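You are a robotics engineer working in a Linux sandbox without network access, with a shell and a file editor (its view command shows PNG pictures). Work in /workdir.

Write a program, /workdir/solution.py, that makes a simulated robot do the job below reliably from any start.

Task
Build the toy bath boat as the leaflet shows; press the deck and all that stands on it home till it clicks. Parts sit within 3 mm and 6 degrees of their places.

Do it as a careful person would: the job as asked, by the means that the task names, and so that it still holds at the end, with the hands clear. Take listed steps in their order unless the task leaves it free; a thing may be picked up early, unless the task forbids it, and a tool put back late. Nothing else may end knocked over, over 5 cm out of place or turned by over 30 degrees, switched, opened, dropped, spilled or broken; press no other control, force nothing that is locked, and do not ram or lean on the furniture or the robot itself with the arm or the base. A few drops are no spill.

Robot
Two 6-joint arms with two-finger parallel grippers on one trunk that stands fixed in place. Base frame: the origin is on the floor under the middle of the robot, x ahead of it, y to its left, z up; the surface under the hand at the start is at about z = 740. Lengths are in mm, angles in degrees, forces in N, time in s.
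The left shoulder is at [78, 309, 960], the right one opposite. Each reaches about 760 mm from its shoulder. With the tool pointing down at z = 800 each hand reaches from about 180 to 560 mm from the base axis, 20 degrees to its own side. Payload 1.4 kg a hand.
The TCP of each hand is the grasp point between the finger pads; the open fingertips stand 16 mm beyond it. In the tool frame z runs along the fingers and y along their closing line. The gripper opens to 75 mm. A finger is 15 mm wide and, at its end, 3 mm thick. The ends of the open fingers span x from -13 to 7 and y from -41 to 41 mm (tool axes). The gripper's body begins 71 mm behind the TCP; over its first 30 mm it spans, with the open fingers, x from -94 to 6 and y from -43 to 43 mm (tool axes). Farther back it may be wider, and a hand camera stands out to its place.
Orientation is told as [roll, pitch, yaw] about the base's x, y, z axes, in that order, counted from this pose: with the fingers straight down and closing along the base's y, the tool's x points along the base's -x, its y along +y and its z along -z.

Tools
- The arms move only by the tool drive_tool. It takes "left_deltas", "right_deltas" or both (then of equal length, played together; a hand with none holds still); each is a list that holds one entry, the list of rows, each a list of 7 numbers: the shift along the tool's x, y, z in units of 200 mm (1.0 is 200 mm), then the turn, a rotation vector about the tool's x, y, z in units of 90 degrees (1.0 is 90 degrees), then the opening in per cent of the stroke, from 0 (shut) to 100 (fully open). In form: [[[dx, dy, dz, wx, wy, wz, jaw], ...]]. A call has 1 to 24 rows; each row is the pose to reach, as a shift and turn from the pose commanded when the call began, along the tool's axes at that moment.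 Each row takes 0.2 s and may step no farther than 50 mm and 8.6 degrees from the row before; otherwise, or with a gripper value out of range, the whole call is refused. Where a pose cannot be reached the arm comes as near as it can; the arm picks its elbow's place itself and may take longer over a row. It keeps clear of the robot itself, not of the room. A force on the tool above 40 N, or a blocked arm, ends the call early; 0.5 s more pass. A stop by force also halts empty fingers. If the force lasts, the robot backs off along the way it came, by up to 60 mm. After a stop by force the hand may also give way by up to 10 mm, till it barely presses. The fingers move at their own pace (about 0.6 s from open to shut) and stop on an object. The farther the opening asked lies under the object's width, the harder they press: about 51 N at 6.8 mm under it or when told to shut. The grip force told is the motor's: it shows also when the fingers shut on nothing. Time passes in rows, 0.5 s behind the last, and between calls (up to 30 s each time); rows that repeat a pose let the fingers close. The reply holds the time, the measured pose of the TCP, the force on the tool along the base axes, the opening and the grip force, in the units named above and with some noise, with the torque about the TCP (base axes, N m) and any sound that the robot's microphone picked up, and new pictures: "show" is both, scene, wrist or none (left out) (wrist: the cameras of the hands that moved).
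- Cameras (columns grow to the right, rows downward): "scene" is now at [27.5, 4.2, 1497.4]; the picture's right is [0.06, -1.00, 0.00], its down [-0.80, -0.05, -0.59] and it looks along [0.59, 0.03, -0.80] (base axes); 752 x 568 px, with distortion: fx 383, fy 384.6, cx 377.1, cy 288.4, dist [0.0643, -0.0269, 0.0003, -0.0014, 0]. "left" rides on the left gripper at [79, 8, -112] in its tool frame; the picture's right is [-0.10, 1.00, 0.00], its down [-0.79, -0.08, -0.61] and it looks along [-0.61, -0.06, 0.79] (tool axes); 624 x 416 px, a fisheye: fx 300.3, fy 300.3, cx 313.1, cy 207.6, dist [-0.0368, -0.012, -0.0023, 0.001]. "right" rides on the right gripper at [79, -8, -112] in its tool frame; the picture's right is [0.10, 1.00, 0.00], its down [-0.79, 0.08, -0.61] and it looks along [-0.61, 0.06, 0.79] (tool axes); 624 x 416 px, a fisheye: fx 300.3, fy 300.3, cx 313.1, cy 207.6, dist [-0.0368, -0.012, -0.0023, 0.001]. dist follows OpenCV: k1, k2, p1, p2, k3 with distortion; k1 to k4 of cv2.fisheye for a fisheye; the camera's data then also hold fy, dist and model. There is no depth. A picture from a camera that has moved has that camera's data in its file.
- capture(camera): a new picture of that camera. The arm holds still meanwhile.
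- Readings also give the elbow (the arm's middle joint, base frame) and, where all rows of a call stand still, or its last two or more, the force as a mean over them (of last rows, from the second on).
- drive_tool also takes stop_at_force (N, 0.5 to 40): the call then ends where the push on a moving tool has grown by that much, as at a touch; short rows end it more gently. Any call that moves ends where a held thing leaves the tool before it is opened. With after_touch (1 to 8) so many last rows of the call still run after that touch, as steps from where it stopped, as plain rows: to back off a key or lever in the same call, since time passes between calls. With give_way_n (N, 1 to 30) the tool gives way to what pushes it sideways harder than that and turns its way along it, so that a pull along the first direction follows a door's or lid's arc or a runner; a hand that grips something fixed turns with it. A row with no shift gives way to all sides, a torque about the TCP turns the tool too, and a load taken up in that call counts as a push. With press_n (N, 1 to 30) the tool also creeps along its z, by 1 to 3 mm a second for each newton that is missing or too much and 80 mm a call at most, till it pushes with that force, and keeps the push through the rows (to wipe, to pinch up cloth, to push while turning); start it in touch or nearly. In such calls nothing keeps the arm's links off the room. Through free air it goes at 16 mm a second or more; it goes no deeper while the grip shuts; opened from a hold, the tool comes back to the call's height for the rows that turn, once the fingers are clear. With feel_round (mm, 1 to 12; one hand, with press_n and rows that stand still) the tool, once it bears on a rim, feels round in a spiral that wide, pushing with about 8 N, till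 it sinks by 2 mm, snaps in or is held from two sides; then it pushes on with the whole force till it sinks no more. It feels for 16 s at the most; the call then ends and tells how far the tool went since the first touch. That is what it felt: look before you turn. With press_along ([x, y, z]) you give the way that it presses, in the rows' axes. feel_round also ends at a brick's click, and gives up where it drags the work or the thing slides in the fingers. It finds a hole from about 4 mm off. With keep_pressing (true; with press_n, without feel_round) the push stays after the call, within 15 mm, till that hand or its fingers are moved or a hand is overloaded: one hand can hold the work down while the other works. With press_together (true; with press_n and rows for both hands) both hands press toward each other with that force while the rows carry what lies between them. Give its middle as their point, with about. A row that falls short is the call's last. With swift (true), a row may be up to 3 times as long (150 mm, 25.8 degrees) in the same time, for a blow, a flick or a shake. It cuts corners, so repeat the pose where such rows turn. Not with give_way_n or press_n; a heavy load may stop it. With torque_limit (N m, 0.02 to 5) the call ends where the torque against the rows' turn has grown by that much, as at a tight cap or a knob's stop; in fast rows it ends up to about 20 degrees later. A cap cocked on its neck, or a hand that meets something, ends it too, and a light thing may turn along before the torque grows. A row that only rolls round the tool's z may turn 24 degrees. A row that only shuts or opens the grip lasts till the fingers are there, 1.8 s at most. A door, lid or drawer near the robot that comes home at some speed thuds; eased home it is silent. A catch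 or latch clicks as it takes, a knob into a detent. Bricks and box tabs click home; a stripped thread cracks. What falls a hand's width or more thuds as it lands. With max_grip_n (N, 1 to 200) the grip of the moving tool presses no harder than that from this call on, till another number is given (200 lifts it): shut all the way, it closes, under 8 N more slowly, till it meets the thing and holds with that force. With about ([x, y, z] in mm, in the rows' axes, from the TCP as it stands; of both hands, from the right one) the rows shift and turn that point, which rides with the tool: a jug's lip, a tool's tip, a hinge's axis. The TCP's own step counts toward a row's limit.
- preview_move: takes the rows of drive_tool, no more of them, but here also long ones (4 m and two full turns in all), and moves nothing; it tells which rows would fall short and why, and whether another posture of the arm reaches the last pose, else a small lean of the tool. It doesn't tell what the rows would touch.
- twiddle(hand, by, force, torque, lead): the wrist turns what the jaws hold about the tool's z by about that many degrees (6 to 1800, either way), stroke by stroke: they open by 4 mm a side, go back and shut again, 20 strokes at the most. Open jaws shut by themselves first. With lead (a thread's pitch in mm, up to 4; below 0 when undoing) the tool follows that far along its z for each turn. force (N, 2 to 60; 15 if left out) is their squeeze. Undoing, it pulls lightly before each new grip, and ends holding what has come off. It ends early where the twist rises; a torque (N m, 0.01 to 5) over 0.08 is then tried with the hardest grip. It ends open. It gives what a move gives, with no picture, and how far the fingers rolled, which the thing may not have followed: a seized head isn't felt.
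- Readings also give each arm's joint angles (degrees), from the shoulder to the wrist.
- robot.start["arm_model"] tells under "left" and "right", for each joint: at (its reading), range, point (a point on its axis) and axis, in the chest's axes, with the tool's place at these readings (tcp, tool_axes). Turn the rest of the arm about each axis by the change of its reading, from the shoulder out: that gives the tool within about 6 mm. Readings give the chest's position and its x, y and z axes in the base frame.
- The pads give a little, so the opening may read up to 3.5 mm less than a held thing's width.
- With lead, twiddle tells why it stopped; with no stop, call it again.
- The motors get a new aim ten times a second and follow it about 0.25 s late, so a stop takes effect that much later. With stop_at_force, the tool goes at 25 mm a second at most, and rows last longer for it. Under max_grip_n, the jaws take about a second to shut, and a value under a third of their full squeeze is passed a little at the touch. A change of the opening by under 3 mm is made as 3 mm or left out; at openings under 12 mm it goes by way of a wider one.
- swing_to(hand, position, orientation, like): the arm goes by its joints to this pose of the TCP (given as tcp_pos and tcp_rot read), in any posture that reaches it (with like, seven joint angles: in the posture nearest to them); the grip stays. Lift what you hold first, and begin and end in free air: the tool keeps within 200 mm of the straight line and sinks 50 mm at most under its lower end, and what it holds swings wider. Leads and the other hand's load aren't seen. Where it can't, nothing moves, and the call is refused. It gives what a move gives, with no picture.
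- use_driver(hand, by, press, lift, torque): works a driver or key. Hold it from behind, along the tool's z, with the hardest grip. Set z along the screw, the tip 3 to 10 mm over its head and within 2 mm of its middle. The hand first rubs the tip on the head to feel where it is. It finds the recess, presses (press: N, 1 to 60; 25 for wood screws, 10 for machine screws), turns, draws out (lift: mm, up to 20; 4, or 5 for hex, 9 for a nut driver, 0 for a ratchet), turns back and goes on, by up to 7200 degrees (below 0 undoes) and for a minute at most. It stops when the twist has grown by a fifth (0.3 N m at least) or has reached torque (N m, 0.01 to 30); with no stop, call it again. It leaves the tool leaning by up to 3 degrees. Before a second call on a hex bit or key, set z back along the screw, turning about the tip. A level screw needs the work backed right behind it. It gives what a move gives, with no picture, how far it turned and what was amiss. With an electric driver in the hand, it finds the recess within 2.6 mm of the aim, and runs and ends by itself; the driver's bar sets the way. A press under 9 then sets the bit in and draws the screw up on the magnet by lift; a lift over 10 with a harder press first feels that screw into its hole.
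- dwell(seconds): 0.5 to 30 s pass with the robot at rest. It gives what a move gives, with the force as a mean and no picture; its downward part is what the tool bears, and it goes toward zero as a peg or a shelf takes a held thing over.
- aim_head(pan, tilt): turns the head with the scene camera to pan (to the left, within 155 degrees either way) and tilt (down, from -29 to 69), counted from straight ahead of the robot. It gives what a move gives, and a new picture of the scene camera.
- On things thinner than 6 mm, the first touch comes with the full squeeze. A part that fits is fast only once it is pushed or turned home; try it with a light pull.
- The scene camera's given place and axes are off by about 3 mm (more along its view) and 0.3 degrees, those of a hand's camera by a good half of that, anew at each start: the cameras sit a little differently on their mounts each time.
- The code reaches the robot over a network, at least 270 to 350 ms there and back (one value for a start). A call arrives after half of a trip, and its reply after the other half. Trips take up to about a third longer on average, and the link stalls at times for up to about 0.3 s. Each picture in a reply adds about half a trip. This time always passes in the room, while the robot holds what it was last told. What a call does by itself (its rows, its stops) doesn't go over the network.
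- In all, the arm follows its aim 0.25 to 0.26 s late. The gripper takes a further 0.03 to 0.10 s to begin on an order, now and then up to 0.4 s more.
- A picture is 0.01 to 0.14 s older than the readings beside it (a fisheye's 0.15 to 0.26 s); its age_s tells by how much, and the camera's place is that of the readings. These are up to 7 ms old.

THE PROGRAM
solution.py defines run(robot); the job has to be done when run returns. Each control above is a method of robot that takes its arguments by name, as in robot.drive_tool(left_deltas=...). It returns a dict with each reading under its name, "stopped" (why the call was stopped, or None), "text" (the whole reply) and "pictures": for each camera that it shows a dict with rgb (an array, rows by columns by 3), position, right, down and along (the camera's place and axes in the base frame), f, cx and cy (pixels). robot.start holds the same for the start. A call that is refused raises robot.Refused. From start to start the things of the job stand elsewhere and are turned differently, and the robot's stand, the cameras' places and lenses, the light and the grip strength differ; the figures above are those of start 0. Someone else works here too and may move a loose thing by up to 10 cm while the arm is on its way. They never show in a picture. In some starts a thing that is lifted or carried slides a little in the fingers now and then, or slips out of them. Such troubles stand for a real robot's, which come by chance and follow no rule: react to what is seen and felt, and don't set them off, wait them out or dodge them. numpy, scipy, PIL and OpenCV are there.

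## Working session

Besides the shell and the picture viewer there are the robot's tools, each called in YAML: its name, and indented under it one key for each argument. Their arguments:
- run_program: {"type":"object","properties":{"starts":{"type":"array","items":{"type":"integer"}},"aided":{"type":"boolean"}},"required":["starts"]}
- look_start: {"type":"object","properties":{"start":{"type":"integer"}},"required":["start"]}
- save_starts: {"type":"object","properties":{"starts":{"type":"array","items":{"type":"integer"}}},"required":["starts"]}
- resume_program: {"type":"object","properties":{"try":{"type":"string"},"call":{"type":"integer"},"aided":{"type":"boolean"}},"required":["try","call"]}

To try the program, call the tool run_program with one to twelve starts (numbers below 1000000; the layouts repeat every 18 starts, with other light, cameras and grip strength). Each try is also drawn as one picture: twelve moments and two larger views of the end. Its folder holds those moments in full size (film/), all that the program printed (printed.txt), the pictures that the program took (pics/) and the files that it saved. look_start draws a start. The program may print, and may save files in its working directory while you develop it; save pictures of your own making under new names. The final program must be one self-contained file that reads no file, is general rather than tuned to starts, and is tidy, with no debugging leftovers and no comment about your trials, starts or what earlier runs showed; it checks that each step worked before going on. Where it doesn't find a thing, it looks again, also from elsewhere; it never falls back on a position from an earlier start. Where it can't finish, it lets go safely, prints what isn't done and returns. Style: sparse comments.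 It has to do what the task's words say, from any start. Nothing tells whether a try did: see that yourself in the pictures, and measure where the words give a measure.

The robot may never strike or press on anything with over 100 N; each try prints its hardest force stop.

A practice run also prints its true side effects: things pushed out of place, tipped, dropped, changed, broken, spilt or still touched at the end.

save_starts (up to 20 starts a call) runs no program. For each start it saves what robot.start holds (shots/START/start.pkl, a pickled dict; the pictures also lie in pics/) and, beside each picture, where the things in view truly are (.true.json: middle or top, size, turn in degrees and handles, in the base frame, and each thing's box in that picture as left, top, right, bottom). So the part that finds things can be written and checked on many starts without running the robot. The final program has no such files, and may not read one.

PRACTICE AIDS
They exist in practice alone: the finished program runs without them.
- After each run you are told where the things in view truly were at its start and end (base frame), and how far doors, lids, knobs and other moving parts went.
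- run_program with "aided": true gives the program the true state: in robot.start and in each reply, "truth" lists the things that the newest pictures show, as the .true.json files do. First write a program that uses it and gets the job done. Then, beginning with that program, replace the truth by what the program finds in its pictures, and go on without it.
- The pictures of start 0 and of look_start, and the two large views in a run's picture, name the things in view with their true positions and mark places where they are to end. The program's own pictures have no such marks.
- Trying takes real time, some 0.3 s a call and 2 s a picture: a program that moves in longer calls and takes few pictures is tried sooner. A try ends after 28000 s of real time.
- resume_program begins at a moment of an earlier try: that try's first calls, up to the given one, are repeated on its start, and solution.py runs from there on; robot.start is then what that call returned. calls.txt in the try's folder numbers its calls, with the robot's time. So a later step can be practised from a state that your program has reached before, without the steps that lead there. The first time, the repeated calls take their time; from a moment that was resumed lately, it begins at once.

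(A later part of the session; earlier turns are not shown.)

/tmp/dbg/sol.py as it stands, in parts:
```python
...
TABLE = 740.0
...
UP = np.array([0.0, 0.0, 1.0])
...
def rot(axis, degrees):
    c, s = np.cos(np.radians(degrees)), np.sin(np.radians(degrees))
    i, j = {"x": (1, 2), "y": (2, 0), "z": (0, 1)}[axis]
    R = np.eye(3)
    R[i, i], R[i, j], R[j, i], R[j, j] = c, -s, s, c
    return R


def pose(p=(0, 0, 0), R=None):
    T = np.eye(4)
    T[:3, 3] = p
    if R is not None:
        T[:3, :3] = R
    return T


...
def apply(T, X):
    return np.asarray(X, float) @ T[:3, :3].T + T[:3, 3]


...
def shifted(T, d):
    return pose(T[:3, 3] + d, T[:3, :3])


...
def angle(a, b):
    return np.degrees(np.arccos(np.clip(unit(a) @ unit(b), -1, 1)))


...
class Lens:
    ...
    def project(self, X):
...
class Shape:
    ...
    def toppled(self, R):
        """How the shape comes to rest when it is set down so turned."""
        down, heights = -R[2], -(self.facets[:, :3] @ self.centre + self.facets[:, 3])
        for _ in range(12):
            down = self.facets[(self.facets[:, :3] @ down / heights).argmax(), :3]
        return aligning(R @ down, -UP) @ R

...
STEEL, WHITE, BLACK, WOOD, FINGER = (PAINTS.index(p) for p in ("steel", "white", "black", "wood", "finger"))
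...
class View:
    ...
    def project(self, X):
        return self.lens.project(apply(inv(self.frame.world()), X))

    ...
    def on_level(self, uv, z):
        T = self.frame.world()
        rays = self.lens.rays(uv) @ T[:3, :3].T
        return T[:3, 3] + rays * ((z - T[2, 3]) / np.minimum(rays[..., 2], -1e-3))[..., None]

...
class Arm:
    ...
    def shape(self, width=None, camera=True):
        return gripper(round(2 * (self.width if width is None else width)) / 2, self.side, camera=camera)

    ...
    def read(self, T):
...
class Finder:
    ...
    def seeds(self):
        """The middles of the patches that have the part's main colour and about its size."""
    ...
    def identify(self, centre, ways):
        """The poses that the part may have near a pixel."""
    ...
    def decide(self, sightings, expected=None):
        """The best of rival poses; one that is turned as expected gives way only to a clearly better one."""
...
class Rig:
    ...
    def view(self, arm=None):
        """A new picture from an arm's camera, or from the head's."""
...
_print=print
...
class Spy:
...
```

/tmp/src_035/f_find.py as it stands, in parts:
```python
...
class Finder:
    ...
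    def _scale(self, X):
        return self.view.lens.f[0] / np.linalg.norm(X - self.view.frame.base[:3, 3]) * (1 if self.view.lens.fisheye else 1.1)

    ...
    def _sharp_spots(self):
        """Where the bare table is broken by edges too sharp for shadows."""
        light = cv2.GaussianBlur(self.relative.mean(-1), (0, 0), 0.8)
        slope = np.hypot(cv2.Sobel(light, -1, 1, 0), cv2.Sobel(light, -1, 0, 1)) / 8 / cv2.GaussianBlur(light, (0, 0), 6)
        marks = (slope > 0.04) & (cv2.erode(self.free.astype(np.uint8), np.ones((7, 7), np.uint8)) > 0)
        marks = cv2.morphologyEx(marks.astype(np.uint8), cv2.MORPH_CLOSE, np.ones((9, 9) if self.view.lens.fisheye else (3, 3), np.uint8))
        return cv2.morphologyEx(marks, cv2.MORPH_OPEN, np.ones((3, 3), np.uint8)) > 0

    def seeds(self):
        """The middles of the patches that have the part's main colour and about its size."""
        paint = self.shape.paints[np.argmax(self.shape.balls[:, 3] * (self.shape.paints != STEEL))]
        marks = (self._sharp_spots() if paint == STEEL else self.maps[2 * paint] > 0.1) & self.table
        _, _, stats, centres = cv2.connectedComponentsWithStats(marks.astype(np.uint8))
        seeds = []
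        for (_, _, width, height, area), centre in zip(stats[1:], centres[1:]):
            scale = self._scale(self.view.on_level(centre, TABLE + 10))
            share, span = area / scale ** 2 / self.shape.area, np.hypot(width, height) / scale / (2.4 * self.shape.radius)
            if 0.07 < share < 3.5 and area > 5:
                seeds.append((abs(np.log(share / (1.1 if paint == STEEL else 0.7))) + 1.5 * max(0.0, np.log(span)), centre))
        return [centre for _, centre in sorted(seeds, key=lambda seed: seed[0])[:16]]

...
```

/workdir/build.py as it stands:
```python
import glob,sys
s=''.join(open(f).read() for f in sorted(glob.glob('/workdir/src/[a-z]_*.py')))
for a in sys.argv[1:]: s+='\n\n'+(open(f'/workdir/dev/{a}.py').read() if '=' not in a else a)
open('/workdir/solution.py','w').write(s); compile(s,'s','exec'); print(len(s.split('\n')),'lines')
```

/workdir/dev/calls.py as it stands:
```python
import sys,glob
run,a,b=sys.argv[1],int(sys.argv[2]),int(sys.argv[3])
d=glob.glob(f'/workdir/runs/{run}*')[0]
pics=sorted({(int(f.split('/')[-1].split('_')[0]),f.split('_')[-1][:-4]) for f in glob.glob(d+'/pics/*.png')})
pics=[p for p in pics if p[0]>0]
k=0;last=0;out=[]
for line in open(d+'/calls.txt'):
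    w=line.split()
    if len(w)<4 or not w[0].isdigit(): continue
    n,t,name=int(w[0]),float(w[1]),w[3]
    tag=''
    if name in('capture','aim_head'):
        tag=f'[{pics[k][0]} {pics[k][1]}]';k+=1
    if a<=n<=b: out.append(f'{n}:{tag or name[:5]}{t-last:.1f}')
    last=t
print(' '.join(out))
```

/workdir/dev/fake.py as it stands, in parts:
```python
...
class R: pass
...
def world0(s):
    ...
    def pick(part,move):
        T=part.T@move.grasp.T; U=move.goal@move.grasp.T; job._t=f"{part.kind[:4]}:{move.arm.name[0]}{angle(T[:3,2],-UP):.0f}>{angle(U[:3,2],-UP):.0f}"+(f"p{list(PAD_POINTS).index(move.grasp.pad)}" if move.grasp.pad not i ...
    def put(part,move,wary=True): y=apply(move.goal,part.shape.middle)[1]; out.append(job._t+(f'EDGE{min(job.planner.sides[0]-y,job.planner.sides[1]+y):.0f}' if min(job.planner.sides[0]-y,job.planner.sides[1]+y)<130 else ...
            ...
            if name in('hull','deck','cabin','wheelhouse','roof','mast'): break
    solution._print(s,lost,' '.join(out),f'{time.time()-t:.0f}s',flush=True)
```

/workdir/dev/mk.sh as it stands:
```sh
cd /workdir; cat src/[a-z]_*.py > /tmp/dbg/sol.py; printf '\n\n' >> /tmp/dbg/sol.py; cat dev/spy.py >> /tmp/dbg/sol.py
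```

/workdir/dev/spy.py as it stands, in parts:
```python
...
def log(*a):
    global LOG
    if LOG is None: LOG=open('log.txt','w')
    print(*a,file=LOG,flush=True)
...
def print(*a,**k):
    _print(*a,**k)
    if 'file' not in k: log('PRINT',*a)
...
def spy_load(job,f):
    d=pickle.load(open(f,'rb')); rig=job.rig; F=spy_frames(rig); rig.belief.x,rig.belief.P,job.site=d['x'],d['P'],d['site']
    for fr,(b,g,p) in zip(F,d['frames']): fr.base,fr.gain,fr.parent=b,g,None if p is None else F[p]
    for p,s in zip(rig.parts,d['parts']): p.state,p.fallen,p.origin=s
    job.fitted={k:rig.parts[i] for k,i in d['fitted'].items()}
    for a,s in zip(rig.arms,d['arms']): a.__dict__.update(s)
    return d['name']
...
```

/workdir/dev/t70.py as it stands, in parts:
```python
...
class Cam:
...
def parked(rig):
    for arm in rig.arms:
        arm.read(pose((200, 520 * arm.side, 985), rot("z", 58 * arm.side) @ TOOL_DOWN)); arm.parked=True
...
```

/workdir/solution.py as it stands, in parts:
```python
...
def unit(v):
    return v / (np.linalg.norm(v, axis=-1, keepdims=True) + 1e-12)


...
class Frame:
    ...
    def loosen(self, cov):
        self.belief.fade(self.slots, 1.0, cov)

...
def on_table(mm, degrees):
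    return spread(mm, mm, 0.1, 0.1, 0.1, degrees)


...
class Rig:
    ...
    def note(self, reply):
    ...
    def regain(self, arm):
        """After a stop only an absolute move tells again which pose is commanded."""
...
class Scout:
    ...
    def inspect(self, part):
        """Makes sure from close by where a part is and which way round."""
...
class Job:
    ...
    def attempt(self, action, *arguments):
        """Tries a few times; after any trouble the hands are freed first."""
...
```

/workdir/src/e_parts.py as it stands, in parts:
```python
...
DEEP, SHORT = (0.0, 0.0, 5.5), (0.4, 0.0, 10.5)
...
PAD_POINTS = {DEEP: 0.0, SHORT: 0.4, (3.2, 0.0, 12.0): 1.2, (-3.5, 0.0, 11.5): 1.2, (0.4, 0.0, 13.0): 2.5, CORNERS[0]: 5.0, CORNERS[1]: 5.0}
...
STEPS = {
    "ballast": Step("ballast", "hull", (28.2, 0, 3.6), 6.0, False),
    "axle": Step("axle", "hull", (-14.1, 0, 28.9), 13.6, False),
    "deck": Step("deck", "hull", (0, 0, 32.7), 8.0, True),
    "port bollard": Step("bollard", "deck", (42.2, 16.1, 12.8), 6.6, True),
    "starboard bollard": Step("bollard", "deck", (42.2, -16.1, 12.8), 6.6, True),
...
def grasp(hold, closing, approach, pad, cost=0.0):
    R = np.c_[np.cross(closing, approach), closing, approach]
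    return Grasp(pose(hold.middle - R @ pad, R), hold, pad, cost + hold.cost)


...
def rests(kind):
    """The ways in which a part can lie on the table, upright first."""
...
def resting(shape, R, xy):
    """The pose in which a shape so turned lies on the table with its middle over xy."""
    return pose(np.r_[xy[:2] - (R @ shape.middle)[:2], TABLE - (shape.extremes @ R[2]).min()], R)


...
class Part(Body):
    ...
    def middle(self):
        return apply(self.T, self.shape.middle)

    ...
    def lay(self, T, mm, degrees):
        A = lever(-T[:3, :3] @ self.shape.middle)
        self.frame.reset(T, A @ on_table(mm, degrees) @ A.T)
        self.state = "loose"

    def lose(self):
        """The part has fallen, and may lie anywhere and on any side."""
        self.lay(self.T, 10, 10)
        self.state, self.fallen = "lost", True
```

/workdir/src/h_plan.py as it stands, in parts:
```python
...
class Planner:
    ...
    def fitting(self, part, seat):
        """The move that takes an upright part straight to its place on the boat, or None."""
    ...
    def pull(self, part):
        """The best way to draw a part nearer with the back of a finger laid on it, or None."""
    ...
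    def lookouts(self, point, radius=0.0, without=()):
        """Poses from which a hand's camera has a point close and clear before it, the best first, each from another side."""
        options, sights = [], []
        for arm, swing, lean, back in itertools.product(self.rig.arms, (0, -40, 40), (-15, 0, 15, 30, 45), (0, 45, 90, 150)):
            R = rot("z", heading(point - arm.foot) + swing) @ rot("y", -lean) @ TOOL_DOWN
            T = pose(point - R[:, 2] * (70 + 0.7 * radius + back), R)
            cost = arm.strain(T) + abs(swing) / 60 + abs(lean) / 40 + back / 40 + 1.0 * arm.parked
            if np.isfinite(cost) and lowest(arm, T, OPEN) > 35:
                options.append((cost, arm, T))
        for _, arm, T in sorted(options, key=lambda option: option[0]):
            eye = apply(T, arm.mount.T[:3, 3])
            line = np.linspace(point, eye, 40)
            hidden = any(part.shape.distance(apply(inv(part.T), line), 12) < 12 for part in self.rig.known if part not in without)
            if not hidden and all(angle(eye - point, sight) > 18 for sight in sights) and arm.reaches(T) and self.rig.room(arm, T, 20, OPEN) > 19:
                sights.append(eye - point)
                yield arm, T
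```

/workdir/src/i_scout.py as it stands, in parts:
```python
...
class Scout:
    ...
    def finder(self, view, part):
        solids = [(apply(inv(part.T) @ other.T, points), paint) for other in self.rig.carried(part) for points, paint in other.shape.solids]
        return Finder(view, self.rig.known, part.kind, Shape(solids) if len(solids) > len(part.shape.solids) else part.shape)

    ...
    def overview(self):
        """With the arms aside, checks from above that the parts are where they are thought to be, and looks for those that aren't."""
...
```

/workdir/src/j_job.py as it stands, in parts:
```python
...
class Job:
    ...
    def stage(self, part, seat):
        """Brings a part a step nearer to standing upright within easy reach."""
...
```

```bash
cd /workdir/dev; cat > t71.py <<'E'
from t70 import *
cam=Cam('049_start50005'); job=Job(Spy(cam)); rig=job.rig; parked(rig); job.planner.sides=SIDES[cam.layout]
solution.LOG=open('/dev/null','w')
cam.n=68; job.scout.overview(); rig.parts[1].lose(); cam.n=127; view=job.scout.overview()
p=next(p for p in rig.parts if p.kind=='bollard' and p.state=='lost')
f=job.scout.finder(view,p)
m=f.maps[2*BLACK]; c=lambda im:cv2.resize(im[340:420,330:420],None,fx=6,fy=6,interpolation=cv2.INTER_NEAREST)
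g=lambda m:np.dstack([np.clip(m*127+127,0,255)]*3).astype(np.uint8)
cv2.imwrite('/tmp/a.png',np.hstack([c(np.clip(f.relative*160,0,255).astype(np.uint8))[:,:,::-1],c(g(m)),c(g(f.free*2.-1))]))
solution._print([s.round() for s in f.seeds()], view.project(np.array([299,48,747.])), p.shape.area,p.shape.radius)
solution._print(f.decide(f.identify(view.project(np.array([299,48,747.])),p.ways)))
E
python t71.py
```

```text
[array([668., 272.]), array([679., 271.]), array([271., 241.]), array([198., 428.]), array([318., 427.]), array([411., 427.]), array([342., 427.]), array([362., 351.]), array([305., 427.]), array([285., 428.]), array([386., 427.]), array([352., 427.])] [353.6 382.1] 236.96522030377403 10.182828683622247
Sighting(score=np.float64(1.0), T=array([[  0.1,  -0.4,  -0.9, 307.5],
       [ -0.1,   0.9,  -0.5,  51.8],
       [  1. ,   0.1,   0.1, 746.2],
       [  0. ,   0. ,   0. ,   1. ]]))
```

View /tmp/a.png

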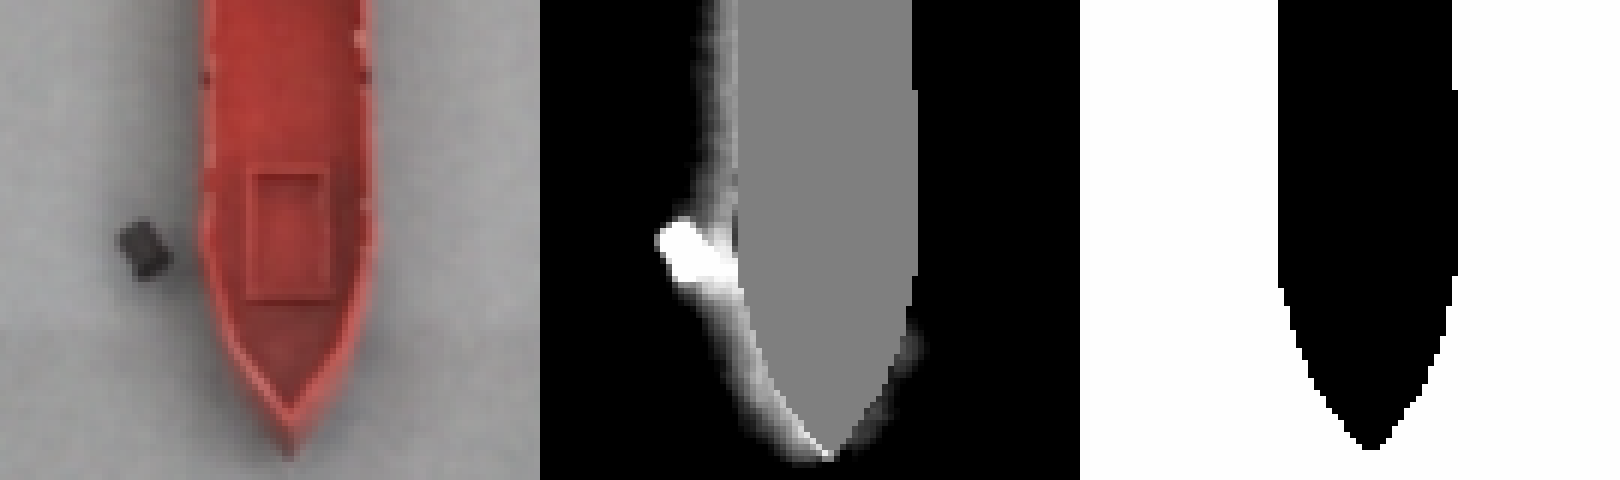

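```bash
cd /workdir; python - <<'E'
def sub(f,a,b):
    s=open(f).read(); assert s.count(a)==1,(f,a,s.count(a)); open(f,'w').write(s.replace(a,b))
sub('src/f_find.py','''        """The middles of the patches that have the part's main colour and about its size."""
        paint = self.shape.paints[np.argmax(self.shape.balls[:, 3] * (self.shape.paints != STEEL))]
        marks = (self._sharp_spots() if paint == STEEL else self.maps[2 * paint] > 0.1) & self.table
        _, _, stats, centres = cv2.connectedComponentsWithStats(marks.astype(np.uint8))
        seeds = []
        for (_, _, width, height, area), centre in zip(stats[1:], centres[1:]):
            scale = self._scale(self.view.on_level(centre, TABLE + 10))
            share, span = area / scale ** 2 / self.shape.area, np.hypot(width, height) / scale / (2.4 * self.shape.radius)
            if 0.07 < share < 3.5 and area > 5:
                seeds.append((abs(np.log(share / (1.1 if paint == STEEL else 0.7))) + 1.5 * max(0.0, np.log(span)), centre))
''','''        """The middles of the patches that have the part's main colour and about its size; black ones may run into a shadow."""
        paint, seeds = self.shape.paints[np.argmax(self.shape.balls[:, 3] * (self.shape.paints != STEEL))], []
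        for level in (0.1, 0.95) if paint == BLACK else (0.1,):
            marks = (self._sharp_spots() if paint == STEEL else self.maps[2 * paint] > level) & self.table
            _, _, stats, centres = cv2.connectedComponentsWithStats(marks.astype(np.uint8))
            for (_, _, width, height, area), centre in zip(stats[1:], centres[1:]):
                scale = self._scale(self.view.on_level(centre, TABLE + 10))
                share, span = area / scale ** 2 / self.shape.area, np.hypot(width, height) / scale / (2.4 * self.shape.radius)
                if 0.07 < share < 3.5 and area > 5 and all(np.linalg.norm(centre - other) > 4 * scale for _, other in seeds):
                    seeds.append((abs(np.log(share / (1.1 if paint == STEEL else 0.7))) + 1.5 * max(0.0, np.log(span)), centre))
''')
E
sh dev/mk.sh; cd dev; python t70.py 2>&1 | cut -c1-900 | grep -v decide | tail -4; cat t33.py; ls ../shots | tr '\n' ' '
```

```text
  look 3 scene hull=0.8 boll=0.4 
  found 3 bollard [300.2  47.8 747. ] up [1.  0.1 0.1] support 1.0 
  found 3 ballast [460.7 281.1 749. ] up [0. 0. 1.] support 0.49 
hull loos [334.  -1. 760.] 0.8 | balla loos [461. 281. 749.] 0.49 | axle loos [664. 252. 765.] 0.75 | deck loos [721.  26. 757.] 0.97 | bolla loos [573.  93. 748.] 1.0 | bolla loos [300.  48. 747.] lying 1.0 | ring loos [634.  -4. 745.] 0.92 | ring loos [472. 203. 745.] 0.93 | cabin loos [ 704. -152.  758.] 0.89 | stack loos [ 555. -358.  749.] lying 0.93 | stack loos [549.  38. 749.] lying 0.99 | wheel loos [ 418. -311.  753.] lying 0.81 | roof loos [ 489. -334.  749.] 1.0 | beaco loos [ 432. -394.  749.] 1.0 | mast loos [ 639. -296.  795.] 0.9 | penna loos [ 369. -400.  744.] lying 0.99 | board loos [ 652. -333.  750.] 1.0
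from fake import *
import glob
from PIL import Image
def cases():
    for s in list(range(18))+list(range(100,120)): yield f'shot{s}',s,None
    for r in sorted(glob.glob('/workdir/runs/01[68]_start*')): yield r.split('/')[-1],int(r.split('start')[1]),sorted(glob.glob(r+'/pics/*_scene.json'))[2][:-5]
def setup(s,f):
    r=R(); r.start=pickle.load(open(f'/workdir/shots/{s}/start.pkl','rb')); r.Refused=KeyError
    job=Job(r); rig=job.rig; rig.robot=type('x',(),dict(npic=0,truth=[],n=0,pic=None))
    pic=r.start['pictures']['scene']; bl=[Body(a.shape(),a.hand) for a in rig.arms]
    T=json.load(open(f'/workdir/shots/{s}/pics/000_scene.true.json'))['things']
    if f:
        pic=json.load(open(f+'.json')); pic['rgb']=np.array(Image.open(f+'.png').convert('RGB')); bl=[]
        T=list({(t['name'],tuple(t['centre'])):t for c in('scene','left','right') for t in json.load(open(f'/workdir/shots/{s}/pics/000_{c}.true.json'))['things']}.values())
    rig.robot.pic=pic
    rig.head.parent.base=camera_pose(pic)
    return job,View(pic,rig.head,bl),[t for t in T if t['name'] in NAMES]
if __name__=='__main__':
  solution.spy_match=None
  for k,(tag,s,f) in enumerate(cases()):
    if k%2!=int(sys.argv[1]): continue
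    job,view,T=setup(s,f); t0=time.time(); job.scout.gather(view); out=[]
    for p in job.rig.parts:
        ts=[t for t in T if NAMES[t['name']]==p.kind]
        if p.state!='lost' and ts and min(np.linalg.norm(p.middle-t['centre']) for t in ts)>22: out.append(f'MIRAGE {p.kind} {p.middle[:2].round()}')
        if p.state!='lost' and not ts and p.kind!='board': out.append(f'EXTRA {p.kind} {p.middle[:2].round()}')
    for t in T:
        if not any(p.kind==NAMES[t['name']] and p.state!='lost' and np.linalg.norm(p.middle-t['centre'])<=22 for p in job.rig.parts): out.append(f"miss {NAMES[t['name']]} {t['centre'][:2]}")
    if out: solution._print(tag,f'{time.time()-t0:.0f}s',*out,sep='; ',flush=True)
0 1 10 100 101 102 103 104 105 106 107 108 109 11 110 111 112 113 114 115 116 117 118 119 12 13 14 15 16 17 2 3 36 37 39 4 40 42 5 51 54 55 57 58 6 60 69 7 72 73 75 8 87 9 
```

```bash
cd /workdir/dev; export OMP_NUM_THREADS=1; (time (python t33.py 0 > /tmp/t0 2>&1 & python t33.py 1 > /tmp/t1 2>&1; wait)) 2>&1 | grep real; cat /tmp/t0 /tmp/t1 | cut -c1-200
```

```text
real	7m6.885s
shot0; 15s; miss beacon [479.0, -236.0]; miss stack [569.0, -411.0]
shot2; 9s; MIRAGE bollard [631. 288.]; miss ballast [477.0, 332.0]; miss ring [651.0, 315.0]; miss bollard [502.0, 393.0]; miss beacon [358.0, -56.0]; miss mast [546.0, 5.0]; miss pennant [631.0, -41.
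shot4; 11s; MIRAGE bollard [387. 275.]; MIRAGE bollard [ 580. -261.]; miss deck [722.0, 280.0]; miss bollard [454.0, 146.0]; miss bollard [673.0, 161.0]; miss beacon [593.0, -222.0]; miss mast [577.0,
shot6; 13s; miss pennant [499.0, -334.0]; miss stack [628.0, -400.0]
shot8; 13s; MIRAGE ballast [671. 176.]; MIRAGE bollard [247. 577.]; miss ballast [410.0, 165.0]; miss axle [658.0, 335.0]; miss bollard [477.0, 324.0]; miss stack [471.0, -263.0]
shot10; 12s; miss axle [627.0, 194.0]; miss ring [481.0, 75.0]; miss bollard [564.0, 65.0]; miss mast [417.0, -367.0]
shot12; 14s; miss ballast [478.0, 575.0]; miss ring [613.0, 423.0]; miss ring [623.0, 486.0]; miss bollard [487.0, 409.0]
shot14; 14s; MIRAGE bollard [212. 743.]; MIRAGE bollard [645. 221.]; miss ballast [630.0, 216.0]; miss ring [404.0, 394.0]; miss bollard [632.0, 357.0]; miss bollard [586.0, 414.0]
shot16; 14s; MIRAGE bollard [347. 657.]; MIRAGE wheelhouse [ 450. -292.]; miss ballast [575.0, 248.0]; miss bollard [346.0, 186.0]; miss wheelhouse [631.0, -240.0]; miss mast [550.0, -190.0]; miss pen
shot100; 17s; miss mast [417.0, -367.0]
shot102; 15s; MIRAGE bollard [759. 448.]; miss ring [623.0, 486.0]; miss bollard [487.0, 409.0]; miss roof [505.0, 19.0]; miss mast [678.0, 56.0]; miss pennant [476.0, -157.0]
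shot104; 18s; MIRAGE bollard [ 680. -706.]; miss axle [601.0, 491.0]; miss ring [482.0, 450.0]; miss bollard [632.0, 357.0]; miss bollard [586.0, 414.0]
shot108; 14s; miss pennant [725.0, -271.0]
shot110; 12s; MIRAGE bollard [209. 628.]; miss ballast [477.0, 332.0]; miss bollard [502.0, 393.0]; miss beacon [358.0, -56.0]; miss mast [546.0, 5.0]; miss pennant [631.0, -41.0]; miss stack [447.0, 
shot112; 14s; miss deck [722.0, 280.0]; miss beacon [593.0, -222.0]; miss mast [577.0, -86.0]; miss pennant [675.0, -179.0]
shot114; 14s; miss ballast [563.0, 158.0]; miss stack [628.0, -400.0]
shot116; 15s; miss stack [471.0, -263.0]; miss stack [493.0, -349.0]
shot118; 17s; MIRAGE bollard [ 591. -309.]; miss axle [627.0, 194.0]; miss ring [481.0, 75.0]; miss bollard [564.0, 65.0]
shot1; 13s; miss roof [485.0, -331.0]; miss stack [552.0, -356.0]
shot3; 13s; miss axle [508.0, 414.0]
shot5; 13s; MIRAGE bollard [299. 134.]; MIRAGE bollard [328. 603.]; miss ring [525.0, 152.0]; miss ring [554.0, 225.0]; miss bollard [468.0, 159.0]; miss bollard [563.0, 67.0]; miss beacon [534.0, -25
shot7; 13s; miss beacon [440.0, -528.0]; miss pennant [526.0, -370.0]
shot9; 13s; MIRAGE ballast [ 585. -171.]; miss ballast [542.0, 261.0]; miss ring [483.0, 378.0]; miss beacon [731.0, -286.0]; miss mast [506.0, -168.0]; miss stack [348.0, -65.0]; miss stack [406.0, -
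shot11; 14s; miss axle [673.0, 21.0]; miss ring [556.0, 299.0]; miss roof [410.0, -138.0]; miss mast [604.0, -132.0]; miss stack [466.0, -148.0]
shot13; 13s; miss axle [505.0, 184.0]; miss mast [498.0, -296.0]; miss stack [586.0, 67.0]
shot15; 15s; MIRAGE bollard [650. 260.]; MIRAGE bollard [616. 257.]; miss axle [680.0, 477.0]; miss bollard [547.0, 368.0]; miss bollard [542.0, 287.0]
shot17; 15s; MIRAGE bollard [608. 411.]; miss ring [351.0, 612.0]; miss bollard [632.0, 432.0]; miss bollard [496.0, 544.0]; miss wheelhouse [436.0, 15.0]; miss beacon [681.0, -76.0]; miss stack [489.
shot101; 14s; miss ring [557.0, 299.0]; miss roof [410.0, -138.0]; miss mast [604.0, -132.0]; miss pennant [509.0, -227.0]; miss stack [466.0, -148.0]
shot103; 18s; MIRAGE deck [ 509. -367.]; miss ballast [416.0, 95.0]; miss axle [505.0, 184.0]; miss deck [500.0, -53.0]; miss roof [590.0, -452.0]; miss mast [498.0, -296.0]; miss stack [586.0, 67.0]
shot105; 15s; miss axle [680.0, 477.0]; miss bollard [547.0, 368.0]; miss bollard [542.0, 287.0]; miss roof [767.0, -115.0]; miss mast [593.0, -160.0]; miss stack [671.0, -256.0]
shot107; 14s; miss ballast [234.0, 662.0]; miss ring [641.0, 387.0]; miss bollard [632.0, 432.0]; miss bollard [496.0, 544.0]; miss wheelhouse [436.0, 15.0]; miss beacon [681.0, -76.0]; miss mast [623
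shot109; 14s; MIRAGE bollard [ 403. -489.]; miss ballast [687.0, 366.0]; miss axle [660.0, 251.0]; miss ring [469.0, 201.0]; miss bollard [570.0, 92.0]; miss roof [485.0, -331.0]; miss stack [552.0, -
shot113; 13s; miss ring [525.0, 152.0]; miss ring [554.0, 225.0]; miss bollard [468.0, 159.0]; miss bollard [563.0, 67.0]; miss wheelhouse [445.0, -397.0]; miss beacon [534.0, -253.0]; miss mast [688.
shot115; 14s; miss mast [594.0, -312.0]; miss pennant [526.0, -370.0]
shot117; 13s; miss ballast [542.0, 261.0]; miss ring [483.0, 378.0]; miss mast [506.0, -168.0]
shot119; 15s; miss ring [557.0, 299.0]; miss wheelhouse [465.0, 216.0]
```

```bash
cd /workdir/dev; cat > t72.py <<'E'
from t70 import *
solution.LOG=open('/dev/null','w')
runs=sorted(glob.glob('/workdir/runs/04[89]_start*'))[int(sys.argv[1])::2]
for r in runs:
    cam=Cam(r.split('/')[-1]); job=Job(Spy(cam)); rig=job.rig; parked(rig); t0=time.time()
    cam.n=sorted(int(f.split('/')[-1].split('_')[0]) for f in glob.glob(r+'/pics/*_scene.png'))[2]
    job.scout.overview(); out=[]; true=world0(cam.layout).rig.known
    for p in rig.parts:
        ts=[t for t in true if t.kind==p.kind]
        if p.state=='lost': out.append('lost '+p.kind)
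        elif ts and min(np.linalg.norm(p.middle-t.middle) for t in ts)>22: out.append(f'MIRAGE {p.kind} {p.middle[:2].round()}')
    solution._print(r.split('/')[-1],cam.layout,f'{time.time()-t0:.0f}s',*out,sep='; ',flush=True)
E
export OMP_NUM_THREADS=1; (python t72.py 0 > /tmp/t0 2>&1 & python t72.py 1 > /tmp/t1 2>&1; wait); cat /tmp/t0 /tmp/t1 | cut -c1-200
```

```text
048_start400; 4; 15s
048_start402; 6; 17s
048_start404; 8; 16s
048_start406; 10; 13s
048_start408; 12; 21s
048_start410; 14; 16s
049_start317; 11; 15s
049_start413; 17; 23s
049_start415; 1; 17s
049_start417; 3; 17s
049_start50005; 1; 17s
049_start50015; 11; 15s
048_start401; 5; 16s
048_start403; 7; 15s
048_start405; 9; 15s
048_start407; 11; 15s
048_start409; 13; 17s
048_start411; 15; 17s
049_start412; 16; 16s
049_start414; 0; 18s
049_start416; 2; 16s
049_start50003; 17; 19s
049_start50007; 3; 16s
049_start50019; 15; 17s
```

```bash
cd /workdir/dev; cat > t73.py <<'E'
# far / awkward single parts, planned offline
from fake import *
def trial(kind,way,xy,yaw,layout=15,alone=True,site=False):
    job=world0(layout); rig=job.rig; out=[]
    job.site=pose((334,0,TABLE),rot('z',180)); rig.hull.lay(job.site,1,1); job.fitted['hull']=rig.hull
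    part=next(p for p in rig.parts if p.kind==kind)
    for p in rig.parts[1:]:
        if p is not part and p.kind!='board' and (alone is True or p.kind not in alone): p.state='lost'
    if alone is True: rig.board.lay(pose((500,-560,740),rot('z',80)),1,1)
    part.lay(resting(part.shape,rot('z',yaw)@rests(kind)[way],np.array(xy,float)),1,1)
    name=next(n for n in STEPS if STEPS[n].kind==kind); T=np.eye(4); n=name
    while n!='hull': T=pose(STEPS[n].place)@T; n=STEPS[n].on
    seat=job.site@T
    def pick(part,move):
        T=part.T@move.grasp.T; U=move.goal@move.grasp.T; out.append(f"{part.kind[:4]}{angle(T[:3,2],-UP):.0f}>{angle(U[:3,2],-UP):.0f}"+(f"p{list(PAD_POINTS).index(move.grasp.pad)}" if move.grasp.pad not in (DEEP,SHORT) else '')+('ax' if move.grasp.hold.axis is UP else ''))
    def put(part,move): part.lay(resting(part.shape,part.shape.toppled(move.goal[:3,:3]),apply(move.goal,part.shape.middle)),1,1)
    def drag(part,pull): out.append(f"D{'!'*int(pull.risky)}{angle(pull.T[:3,2],-UP):.0f}/{np.linalg.norm(pull.stroke):.0f}"); part.lay(shifted(part.T,pull.stroke*.85),1,1)
    job.pick,job.put,job.drag,job.scout.inspect=pick,put,drag,lambda p:None
    t=time.time()
    try:
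        for _ in range(14):
            if not list(itertools.islice(job.planner.lookouts(part.middle,part.shape.radius,[part,rig.board]),1)): out.append('NOLOOK')
            if part.upright and job.planner.fitting(part,seat): break
            job.stage(part,seat)
        else: out.append('LOOP')
    except Setback as e: out.append('FAIL')
    solution._print(kind,way,xy,f'r={min(np.linalg.norm((np.r_[xy,0]-a.foot)[:2]) for a in rig.arms):.0f}',yaw,' '.join(out),f'{time.time()-t:.0f}s',flush=True)
if __name__=='__main__':
    solution._print([np.round(R[2],1) for R in rests('wheelhouse')])
    if sys.argv[1]=='0':
        trial('wheelhouse',2,(769,-50),213,alone=('roof','mast','beacon','pennant'))
        trial('wheelhouse',1,(769,-50),33,alone=('roof','mast','beacon','pennant'))
        for kind,way in (('wheelhouse',1),('stack',1),('bollard',0),('ring',0),('pennant',1)):
            for xy in ((765,-60),(770,0)):
                trial(kind,way,xy,100)
    else:
        trial('bollard',1,(299,48),28); trial('bollard',1,(340,38),0); trial('bollard',1,(340,40),90); trial('beacon',1,(340,38),0)
        for kind,way in (('roof',0),('cabin',0),('ballast',0),('beacon',0),('axle',0),('deck',0)):
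            for xy in ((765,-60),(770,0)):
                trial(kind,way,xy,100)
E
export OMP_NUM_THREADS=1; (timeout 280 python t73.py 0 > /tmp/t0 2>&1 & timeout 280 python t73.py 1 > /tmp/t1 2>&1; wait); cat /tmp/t0 /tmp/t1 | cut -c1-200
```

```text
[array([-0., -0.,  1.]), array([ 1.,  0., -0.]), array([-1.,  0.,  0.]), array([ 0.,  1., -0.]), array([ 0., -1.,  0.]), array([ 0.,  0., -1.])]
wheelhouse 2 (769, -50) r=752 213 D78/27 D72/36 D66/36 D58/36 whee50>32 29s
wheelhouse 1 (769, -50) r=752 33 D78/27 D72/36 D66/36 D58/36 whee50>32 22s
wheelhouse 1 (765, -60) r=745 100 D72/27 D72/36 whee55>55p2ax whee55>35p2 11s
wheelhouse 1 (770, 0) r=771 100 D!78/18 D78/27 D72/36 whee55>55p2ax whee55>35p2 17s
stack 1 (765, -60) r=745 100 D78/27 D72/36 D58/36 stac48>45p5 35s
stack 1 (770, 0) r=771 100 FAIL 9s
bollard 0 (765, -60) r=745 100 D72/27 D72/36 boll50>50 9s
bollard 0 (770, 0) r=771 100 D!78/18 D!78/18 D72/36 boll55>55p2 12s
ring 0 (765, -60) r=745 100 D72/27 D72/36 ring50>50p2 9s
ring 0 (770, 0) r=771 100 D!72/18 D72/18 D72/36 ring55>55p5 13s
pennant 1 (765, -60) r=745 100 D66/18 D66/18 D66/18 penn52>52p2ax penn50>32p2 19s
pennant 1 (770, 0) r=771 100 D!78/18 D78/18 D78/18 D78/18 D78/18 penn52>52p2ax penn50>32p2 28s
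[array([-0., -0.,  1.]), array([ 1.,  0., -0.]), array([-1.,  0.,  0.]), array([ 0.,  1., -0.]), array([ 0., -1.,  0.]), array([ 0.,  0., -1.])]
bollard 1 (299, 48) r=347 28 boll26>26p2 boll29>55p4 3s
bollard 1 (340, 38) r=383 0 NOLOOK boll1>1p4 boll29>55p4 4s
bollard 1 (340, 40) r=382 90 NOLOOK boll1>1p2 boll29>55p4 2s
beacon 1 (340, 38) r=383 0 NOLOOK beac0>0p2 beac31>52p4 4s
roof 0 (765, -60) r=745 100 D78/27 D72/36 roof50>50p2 11s
roof 0 (770, 0) r=771 100 D72/18 D78/18 D78/36 roof55>55p2 14s
cabin 0 (765, -60) r=745 100 D78/36 cabi60>60p2 6s
cabin 0 (770, 0) r=771 100 D78/18 D78/27 cabi65>65p5 11s
ballast 0 (765, -60) r=745 100 D78/27 D72/36 ball55>55p2 9s
ballast 0 (770, 0) r=771 100 D!78/18 D78/18 D78/27 D66/36 ball50>50 21s
beacon 0 (765, -60) r=745 100 D!78/27 D!72/36 beac50>50 11s
beacon 0 (770, 0) r=771 100 D!78/18 D!78/18 D!78/36 beac55>55p5 15s
axle 0 (765, -60) r=745 100 D!78/36 D72/45 axle50>50p2 9s
axle 0 (770, 0) r=771 100 D!78/9 D!78/18 D!78/36 D78/45 axle65>65p2 15s
deck 0 (765, -60) r=745 100 D78/27 deck60>60 5s
deck 0 (770, 0) r=771 100 D78/18 D78/18 deck60>60 9s
```

```bash
cd /workdir; python - <<'E'
def sub(f,a,b):
    s=open(f).read(); assert s.count(a)==1,(f,a,s.count(a)); open(f,'w').write(s.replace(a,b))
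sub('src/h_plan.py',"line = np.linspace(point, eye, 40)","line = np.linspace(point + 20 * unit(eye - point), eye, 40)")
E
sh dev/mk.sh; cd dev; python - <<'E'
from t73 import *
trial('bollard',1,(340,38),0); trial('beacon',1,(340,-38),90); trial('ring',0,(340,47),90); trial('stack',1,(340,40),0); trial('pennant',1,(340,45),0);trial('roof',0,(340,47),90); trial('roof',1,(340,47),0); trial('cabin',0,(340,52),0)
E
cd ..; python build.py spy
```

```text
bollard 1 (340, 38) r=383 0 boll1>1p4 boll29>55p4 5s
beacon 1 (340, -38) r=383 90 beac50>32p4 5s
ring 0 (340, 47) r=377 90  0s
stack 1 (340, 40) r=382 0 stac0>0 stac45>45 9s
pennant 1 (340, 45) r=379 0 penn3>3ax penn50>32p2 3s
roof 0 (340, 47) r=377 90  0s
roof 1 (340, 47) r=377 0 roof0>0 roof35>55p5 5s
cabin 0 (340, 52) r=374 0 cabi0>0 2s
2283 lines
```

run_program:
  starts: [50005,50019]
  aided: true

```text
start 50005: the program ran to its end; ended at 1989 s after 1217 calls; force stops 0; side effects: none; picture: runs/050_start50005/film.png
truly, at the start (base frame, mm): red boat hull middle [486.0, -91.0, 760.0], turned 161.0 degrees; steel ballast block middle [687.0, 366.0, 749.0], turned 53.0 degrees; green paddle axle middle [660.0, 251.0, 765.0], turned 125.0 degrees; orange life ring middle [469.0, 201.0, 744.0], turned -143.0 degrees; orange life ring middle [629.0, -4.0, 744.0], turned 171.0 degrees; beige boat deck middle [716.0, 26.0, 757.0], turned 103.0 degrees; black bollard middle [461.0, 269.0, 748.0], turned 23.0 degrees; black bollard middle [570.0, 92.0, 748.0], turned -86.0 degrees; white cabin middle [699.0, -150.0, 758.0], turned 160.0 degrees; blue wheelhouse middle [416.0, -308.0, 753.0], turned -113.0 degrees; red roof middle [485.0, -331.0, 749.0], turned -110.0 degrees; green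 beacon middle [429.0, -391.0, 749.0], turned 4.0 degrees; white mast middle [634.0, -293.0, 795.0], turned -71.0 degrees; blue pennant middle [367.0, -397.0, 744.0], turned 69.0 degrees; yellow smokestack middle [547.0, 37.0, 749.0], turned -41.0 degrees; yellow smokestack middle [552.0, -356.0, 749.0], turned 71.0 degrees
truly, at the end (base frame, mm): red boat hull middle [329.0, 3.0, 760.0], turned -178.0 degrees; green paddle axle middle [343.0, 4.0, 769.0], turned 2.0 degrees; orange life ring middle [408.0, 5.0, 791.0], turned 1.0 degrees; orange life ring middle [409.0, 5.0, 800.0], turned -30.0 degrees; beige boat deck middle [329.0, 3.0, 790.0], turned -178.0 degrees; black bollard middle [287.0, 17.0, 794.0], turned 122.0 degrees; black bollard middle [288.0, -15.0, 794.0], turned 83.0 degrees; white cabin middle [346.0, 3.0, 804.0], turned -178.0 degrees; blue wheelhouse middle [322.0, 3.0, 830.0], turned -179.0 degrees; red roof middle [322.0, 3.0, 850.0], turned -179.0 degrees; green beacon middle [322.0, 3.0, 860.0], turned 115.0 degrees; white mast middle [257.0, 0.0, 831.0], turned -49.0 degrees; blue pennant middle [271.0, 1.0, 877.0], turned -178.0 degrees; yellow smokestack middle [374.0, 4.0, 834.0], turned 177.0 degrees; yellow smokestack middle [350.0, 3.0, 834.0], turned 26.0 degrees
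The boat is built.

start 50019: the program ran to its end; ended at 2348 s after 1298 calls; force stops 0; side effects: none; picture: runs/050_start50019/film.png
truly, at the start (base frame, mm): red boat hull middle [469.0, 125.0, 760.0], turned 93.0 degrees; steel ballast block middle [716.0, 209.0, 749.0], turned 105.0 degrees; green paddle axle middle [680.0, 477.0, 765.0], turned 81.0 degrees; orange life ring middle [571.0, 238.0, 744.0], turned 25.0 degrees; orange life ring middle [284.0, 322.0, 744.0], turned -19.0 degrees; beige boat deck middle [612.0, 17.0, 757.0], turned 98.0 degrees; black bollard middle [547.0, 368.0, 748.0], turned 135.0 degrees; black bollard middle [542.0, 288.0, 748.0], turned -159.0 degrees; white cabin middle [526.0, -333.0, 758.0], turned -129.0 degrees; blue wheelhouse middle [697.0, -19.0, 753.0], turned 40.0 degrees; red roof middle [767.0, -114.0, 749.0], turned 68.0 degrees; green beacon middle [404.0, -25.0, 749.0], turned 35.0 degrees; white mast middle [593.0, -160.0, 795.0], turned -93.0 degrees; blue pennant middle [333.0, -236.0, 744.0], turned -65.0 degrees; yellow smokestack middle [671.0, -256.0, 749.0], turned -77.0 degrees; yellow smokestack middle [347.0, 31.0, 749.0], turned -167.0 degrees
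truly, at the end (base frame, mm): red boat hull middle [330.0, 4.0, 760.0], turned 180.0 degrees; green paddle axle middle [345.0, 3.0, 769.0], turned 0.0 degrees; orange life ring middle [410.0, 4.0, 800.0], turned -25.0 degrees; beige boat deck middle [330.0, 4.0, 790.0], turned 180.0 degrees; black bollard middle [289.0, 20.0, 794.0], turned 23.0 degrees; black bollard middle [289.0, -12.0, 794.0], turned 108.0 degrees; white cabin middle [348.0, 4.0, 804.0], turned 180.0 degrees; blue wheelhouse middle [324.0, 4.0, 830.0], turned 179.0 degrees; red roof middle [324.0, 4.0, 850.0], turned 179.0 degrees; green beacon middle [324.0, 4.0, 860.0], turned -136.0 degrees; white mast middle [259.0, 4.0, 831.0], turned -76.0 degrees; blue pennant middle [273.0, 4.0, 877.0], turned -180.0 degrees; yellow smokestack middle [352.0, 4.0, 834.0], turned 169.0 degrees; yellow smokestack middle [376.0, 4.0, 834.0], turned -57.0 degrees
The boat is built.
```

```bash
cd /workdir; python build.py; for r in 50005 50019; do echo == $r; grep -E "MOVED|DRAG|PRINT|!!" runs/050_start$r/log.txt | grep -v "heard" | cut -c1-220; done; ls runs/050_start50005; grep -n "PICK ballast\|PICK bollard" runs/050_start50005/log.txt | cut -c1-200
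```

```text
2176 lines
== 50005
DRAG False deck call 218 left at[720.8  26.4 756.7] tool[744.5  16.1 803. ] z-axis[ 0.9 -0.4 -0.3] q[ 27.  86.  42. -19.  94. -89.] stroke[-41.6  17.2   0. ]
MOVED deck call 236 to [685.  38. 757.] from [716.  26. 757.]
PRINT The boat is built.
== 50019
DRAG False wheelhouse call 829 right at[702.3 -16.6 752.4] tool[722.5  -7.2 805.8] z-axis[ 0.8  0.4 -0.4] q[ 28.  79.  51. -15.  94. -88.] stroke[-32.9 -14.5   0. ]
MOVED wheelhouse call 847 to [674. -35. 753.] from [697. -19. 753.]
DRAG False roof call 984 right at[ 773.  -110.6  748.8] tool[ 781.3 -109.4  800.7] z-axis[ 0.9  0.4 -0.2] q[ 16.  88.  45. -30.  79. -92.] stroke[-26.1  -6.9   0. ]
MOVED roof call 1003 to [ 749. -120.  749.] from [ 767. -114.  749.]
DRAG False roof call 1005 right at[ 755.9 -118.8  749.5] tool[ 773.  -113.9  799.6] z-axis[ 0.9  0.2 -0.3] q[ 19.  85.  45. -22.  94. -89.] stroke[-34.8  -9.1   0. ]
MOVED roof call 1020 to [ 721. -129.  749.] from [ 749. -120.  749.]
PRINT The boat is built.
calls.txt
film
film.png
log.txt
ov
pics
printed.txt
solution.py
state
51:PICK ballast call 55 t=122.2 left at[689.7 368.3 749. ] z-axis[ 0.5  0.6 -0.6] q[  1.  76.  44.  24. 127.  38.] hold(0, 0, 13.5) pad(0.0, 0.0, 5.5) open 34.0 -> [470. 400. 740.] up[0. 0. 1.] q[  0.
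66:PICK ballast call 89 t=171.3 left at[471.5 399.5 749. ] z-axis[ 0.  0. -1.] q[-19.  49.  86.  45.  90.  71.] hold(0, 0, 13.5) pad(0.4, 0.0, 10.5) open 34.0 -> [305.5   0.  743.6] up[0. 0. 1.] q[46.
183:PICK bollard call 331 t=577.2 left at[572.4  93.1 747.8] z-axis[ 0.5 -0.2 -0.9] q[22. 57. 73. 19. 90. -1.] hold(0, 0, 13) pad(0.0, 0.0, 5.5) open 27.0 -> [350. 160. 740.] up[0. 0. 1.] q[ 34.  29. 
197:PICK bollard call 359 t=618.3 left at[346.  162.9 748. ] z-axis[ 0.  0. -1.] q[ 32.  33. 117.  30.  90. -58.] hold(0, 0, 13) pad(0.0, 0.0, 5.5) open 27.0 -> [291.4 -15.2 786.1] up[-0.  0.  1.] q[4
221:PICK bollard call 407 t=690.7 left at[462.8 271.4 747.6] z-axis[ 0. -0. -1.] q[ 10.  44.  97.  39.  90. -86.] hold(0, 0, 13) pad(0.0, 0.0, 5.5) open 27.0 -> [290.   17.2 786.7] up[-0.  0.  1.] q[4
```

```bash
cd /workdir; cat dev/exp10.py; cat build.py; grep STEP runs/050_start50019/log.txt; python dev/calls.py 049_start50019 850 862; sed -n 120,130p runs/049_start50005/calls.txt | cut -c1-120; sed -n 852,862p runs/049_start50019/calls.txt | cut -c1-120
```

```text
def run(robot):
    t=Tap(robot); job=Job(t); rig=job.rig; arm=rig.arms[1]; arm.jaw=0.0
    part=[p for p in rig.parts if p.kind=='beacon'][0]; g=fitting_grasps('beacon')[0]
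    part.grasp=g; part.state='held'; arm.load=part; part.frame.reset(inv(g.T),spread(1,1,1,1,1,1),arm.hand); z0=part.T[2,3]
    tell(robot,'start'); print(arm.reading[:3,3])
    job.regrip(arm,26); tell(robot,'regripped'); print(arm.reading[:3,3],arm.width,inv(part.frame.T)[:3,3],g.T[:3,3])
    print('down',job.push_home(arm,STEPS['beacon'],lambda:part.T[2,3]-z0+.5,35),rig.snaps,rig.pops); tell(robot,'pressed')
    rig.set_jaws(arm,26); rig.lift(arm); tell(robot,'end'); print(rig.snaps,rig.pops)
import glob,sys
s=''.join(open(f).read() for f in sorted(glob.glob('/workdir/src/[a-z]_*.py')))
for a in sys.argv[1:]: s+='\n\n'+(open(f'/workdir/dev/{a}.py').read() if '=' not in a else a)
open('/workdir/solution.py','w').write(s); compile(s,'s','exec'); print(len(s.split('\n')),'lines')
STEP ballast call 110 t 234.7
STEP axle call 184 t 347.4
STEP deck call 271 t 483.8
STEP port bollard call 356 t 635.4
STEP starboard bollard call 403 t 709.5
STEP lower ring call 444 t 776.4
STEP upper ring call 485 t 840.7
STEP cabin call 531 t 913.1
STEP aft stack call 597 t 1022.3
STEP fore stack call 709 t 1254.3
STEP wheelhouse call 824 t 1453.8
STEP roof call 946 t 1687.0
STEP beacon call 1093 t 2009.8
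STEP mast call 1138 t 2081.9
STEP pennant call 1183 t 2157.8
850:drive1.7 851:drive2.7 852:drive1.6 853:drive1.9 854:[909 right]0.5 855:drive6.4 856:drive2.1 857:[912 scene]0.5 858:drive6.4 859:[914 right]0.4 860:drive6.6 861:drive5.8 862:drive1.2
120 280.1 s drive_tool
121 280.5 s capture
122 289.0 s drive_tool
123 290.8 s drive_tool
124 294.7 s drive_tool
125 295.0 s capture
126 300.6 s drive_tool
127 300.9 s capture
128 305.7 s drive_tool
129 306.0 s capture
130 309.8 s drive_tool
852 1434.0 s drive_tool
853 1435.9 s drive_tool
854 1436.4 s capture
855 1442.8 s drive_tool
856 1444.9 s drive_tool
857 1445.4 s capture
858 1451.8 s drive_tool
859 1452.2 s capture
860 1458.8 s drive_tool
861 1464.6 s drive_tool
862 1465.8 s drive_tool
```

```bash
cd /workdir; python dev/calls.py 049_start50005 118 128; cat > dev/exp12.py <<'E'
def run(robot):
    job=Job(Spy(robot)); rig=job.rig
    if robot.start['time_s']<600:
        for arm in rig.arms: arm.adrift=True; rig.regain(arm)
        job.attempt(job.prepare)
        job.site=pose((334,0,TABLE),rot('z',180)); job.scout.inspect(rig.hull); job.fitted['hull']=rig.hull
        b=min((p for p in rig.parts if p.kind=='bollard'),key=lambda p:p.state!='lost' and np.linalg.norm(p.middle[:2]-[572,92])<30)
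        b.lay(pose((463,270,TABLE)),1,1); rig.parts[1].lose(); job.shaken=True
        names=list(STEPS)[:5]
    else:
        spy_load(job,'/workdir/runs/050_start50019/state/824.pkl'); rig.note(robot.start)
        for arm in rig.arms: arm.aim=arm.reading; arm.adrift=True; rig.regain(arm)
        job.planner.sides=(690,587); rig.hull.frame.loosen(on_table(4,2))
        names=['wheelhouse','roof']
    for name in names:
        if not job.attempt(job.add,name): break
    job.attempt(job.free_hands); print(list(job.fitted))
E
python build.py spy exp12
```

```text
118:drive4.5 119:[146 left]0.3 120:drive4.7 121:[148 left]0.4 122:drive8.5 123:drive1.8 124:drive3.9 125:[153 right]0.3 126:drive5.6 127:[155 right]0.3 128:drive4.8
2302 lines
```

```bash
cd /workdir; python dev/calls.py 049_start50005 96 117
```

```text
96:drive1.5 97:[120 left]0.3 98:drive2.1 99:drive2.8 100:drive1.6 101:swing1.1 102:drive4.7 103:[127 scene]0.4 104:drive14.7 105:drive2.6 106:[131 left]0.4 107:drive3.8 108:[133 left]0.3 109:drive2.9 110:drive5.7 111:drive2.4 112:[138 scene]0.3 113:[139 scene]10.1 114:[140 scene]8.7 115:[141 scene]9.3 116:drive12.6 117:[143 left]0.3
```

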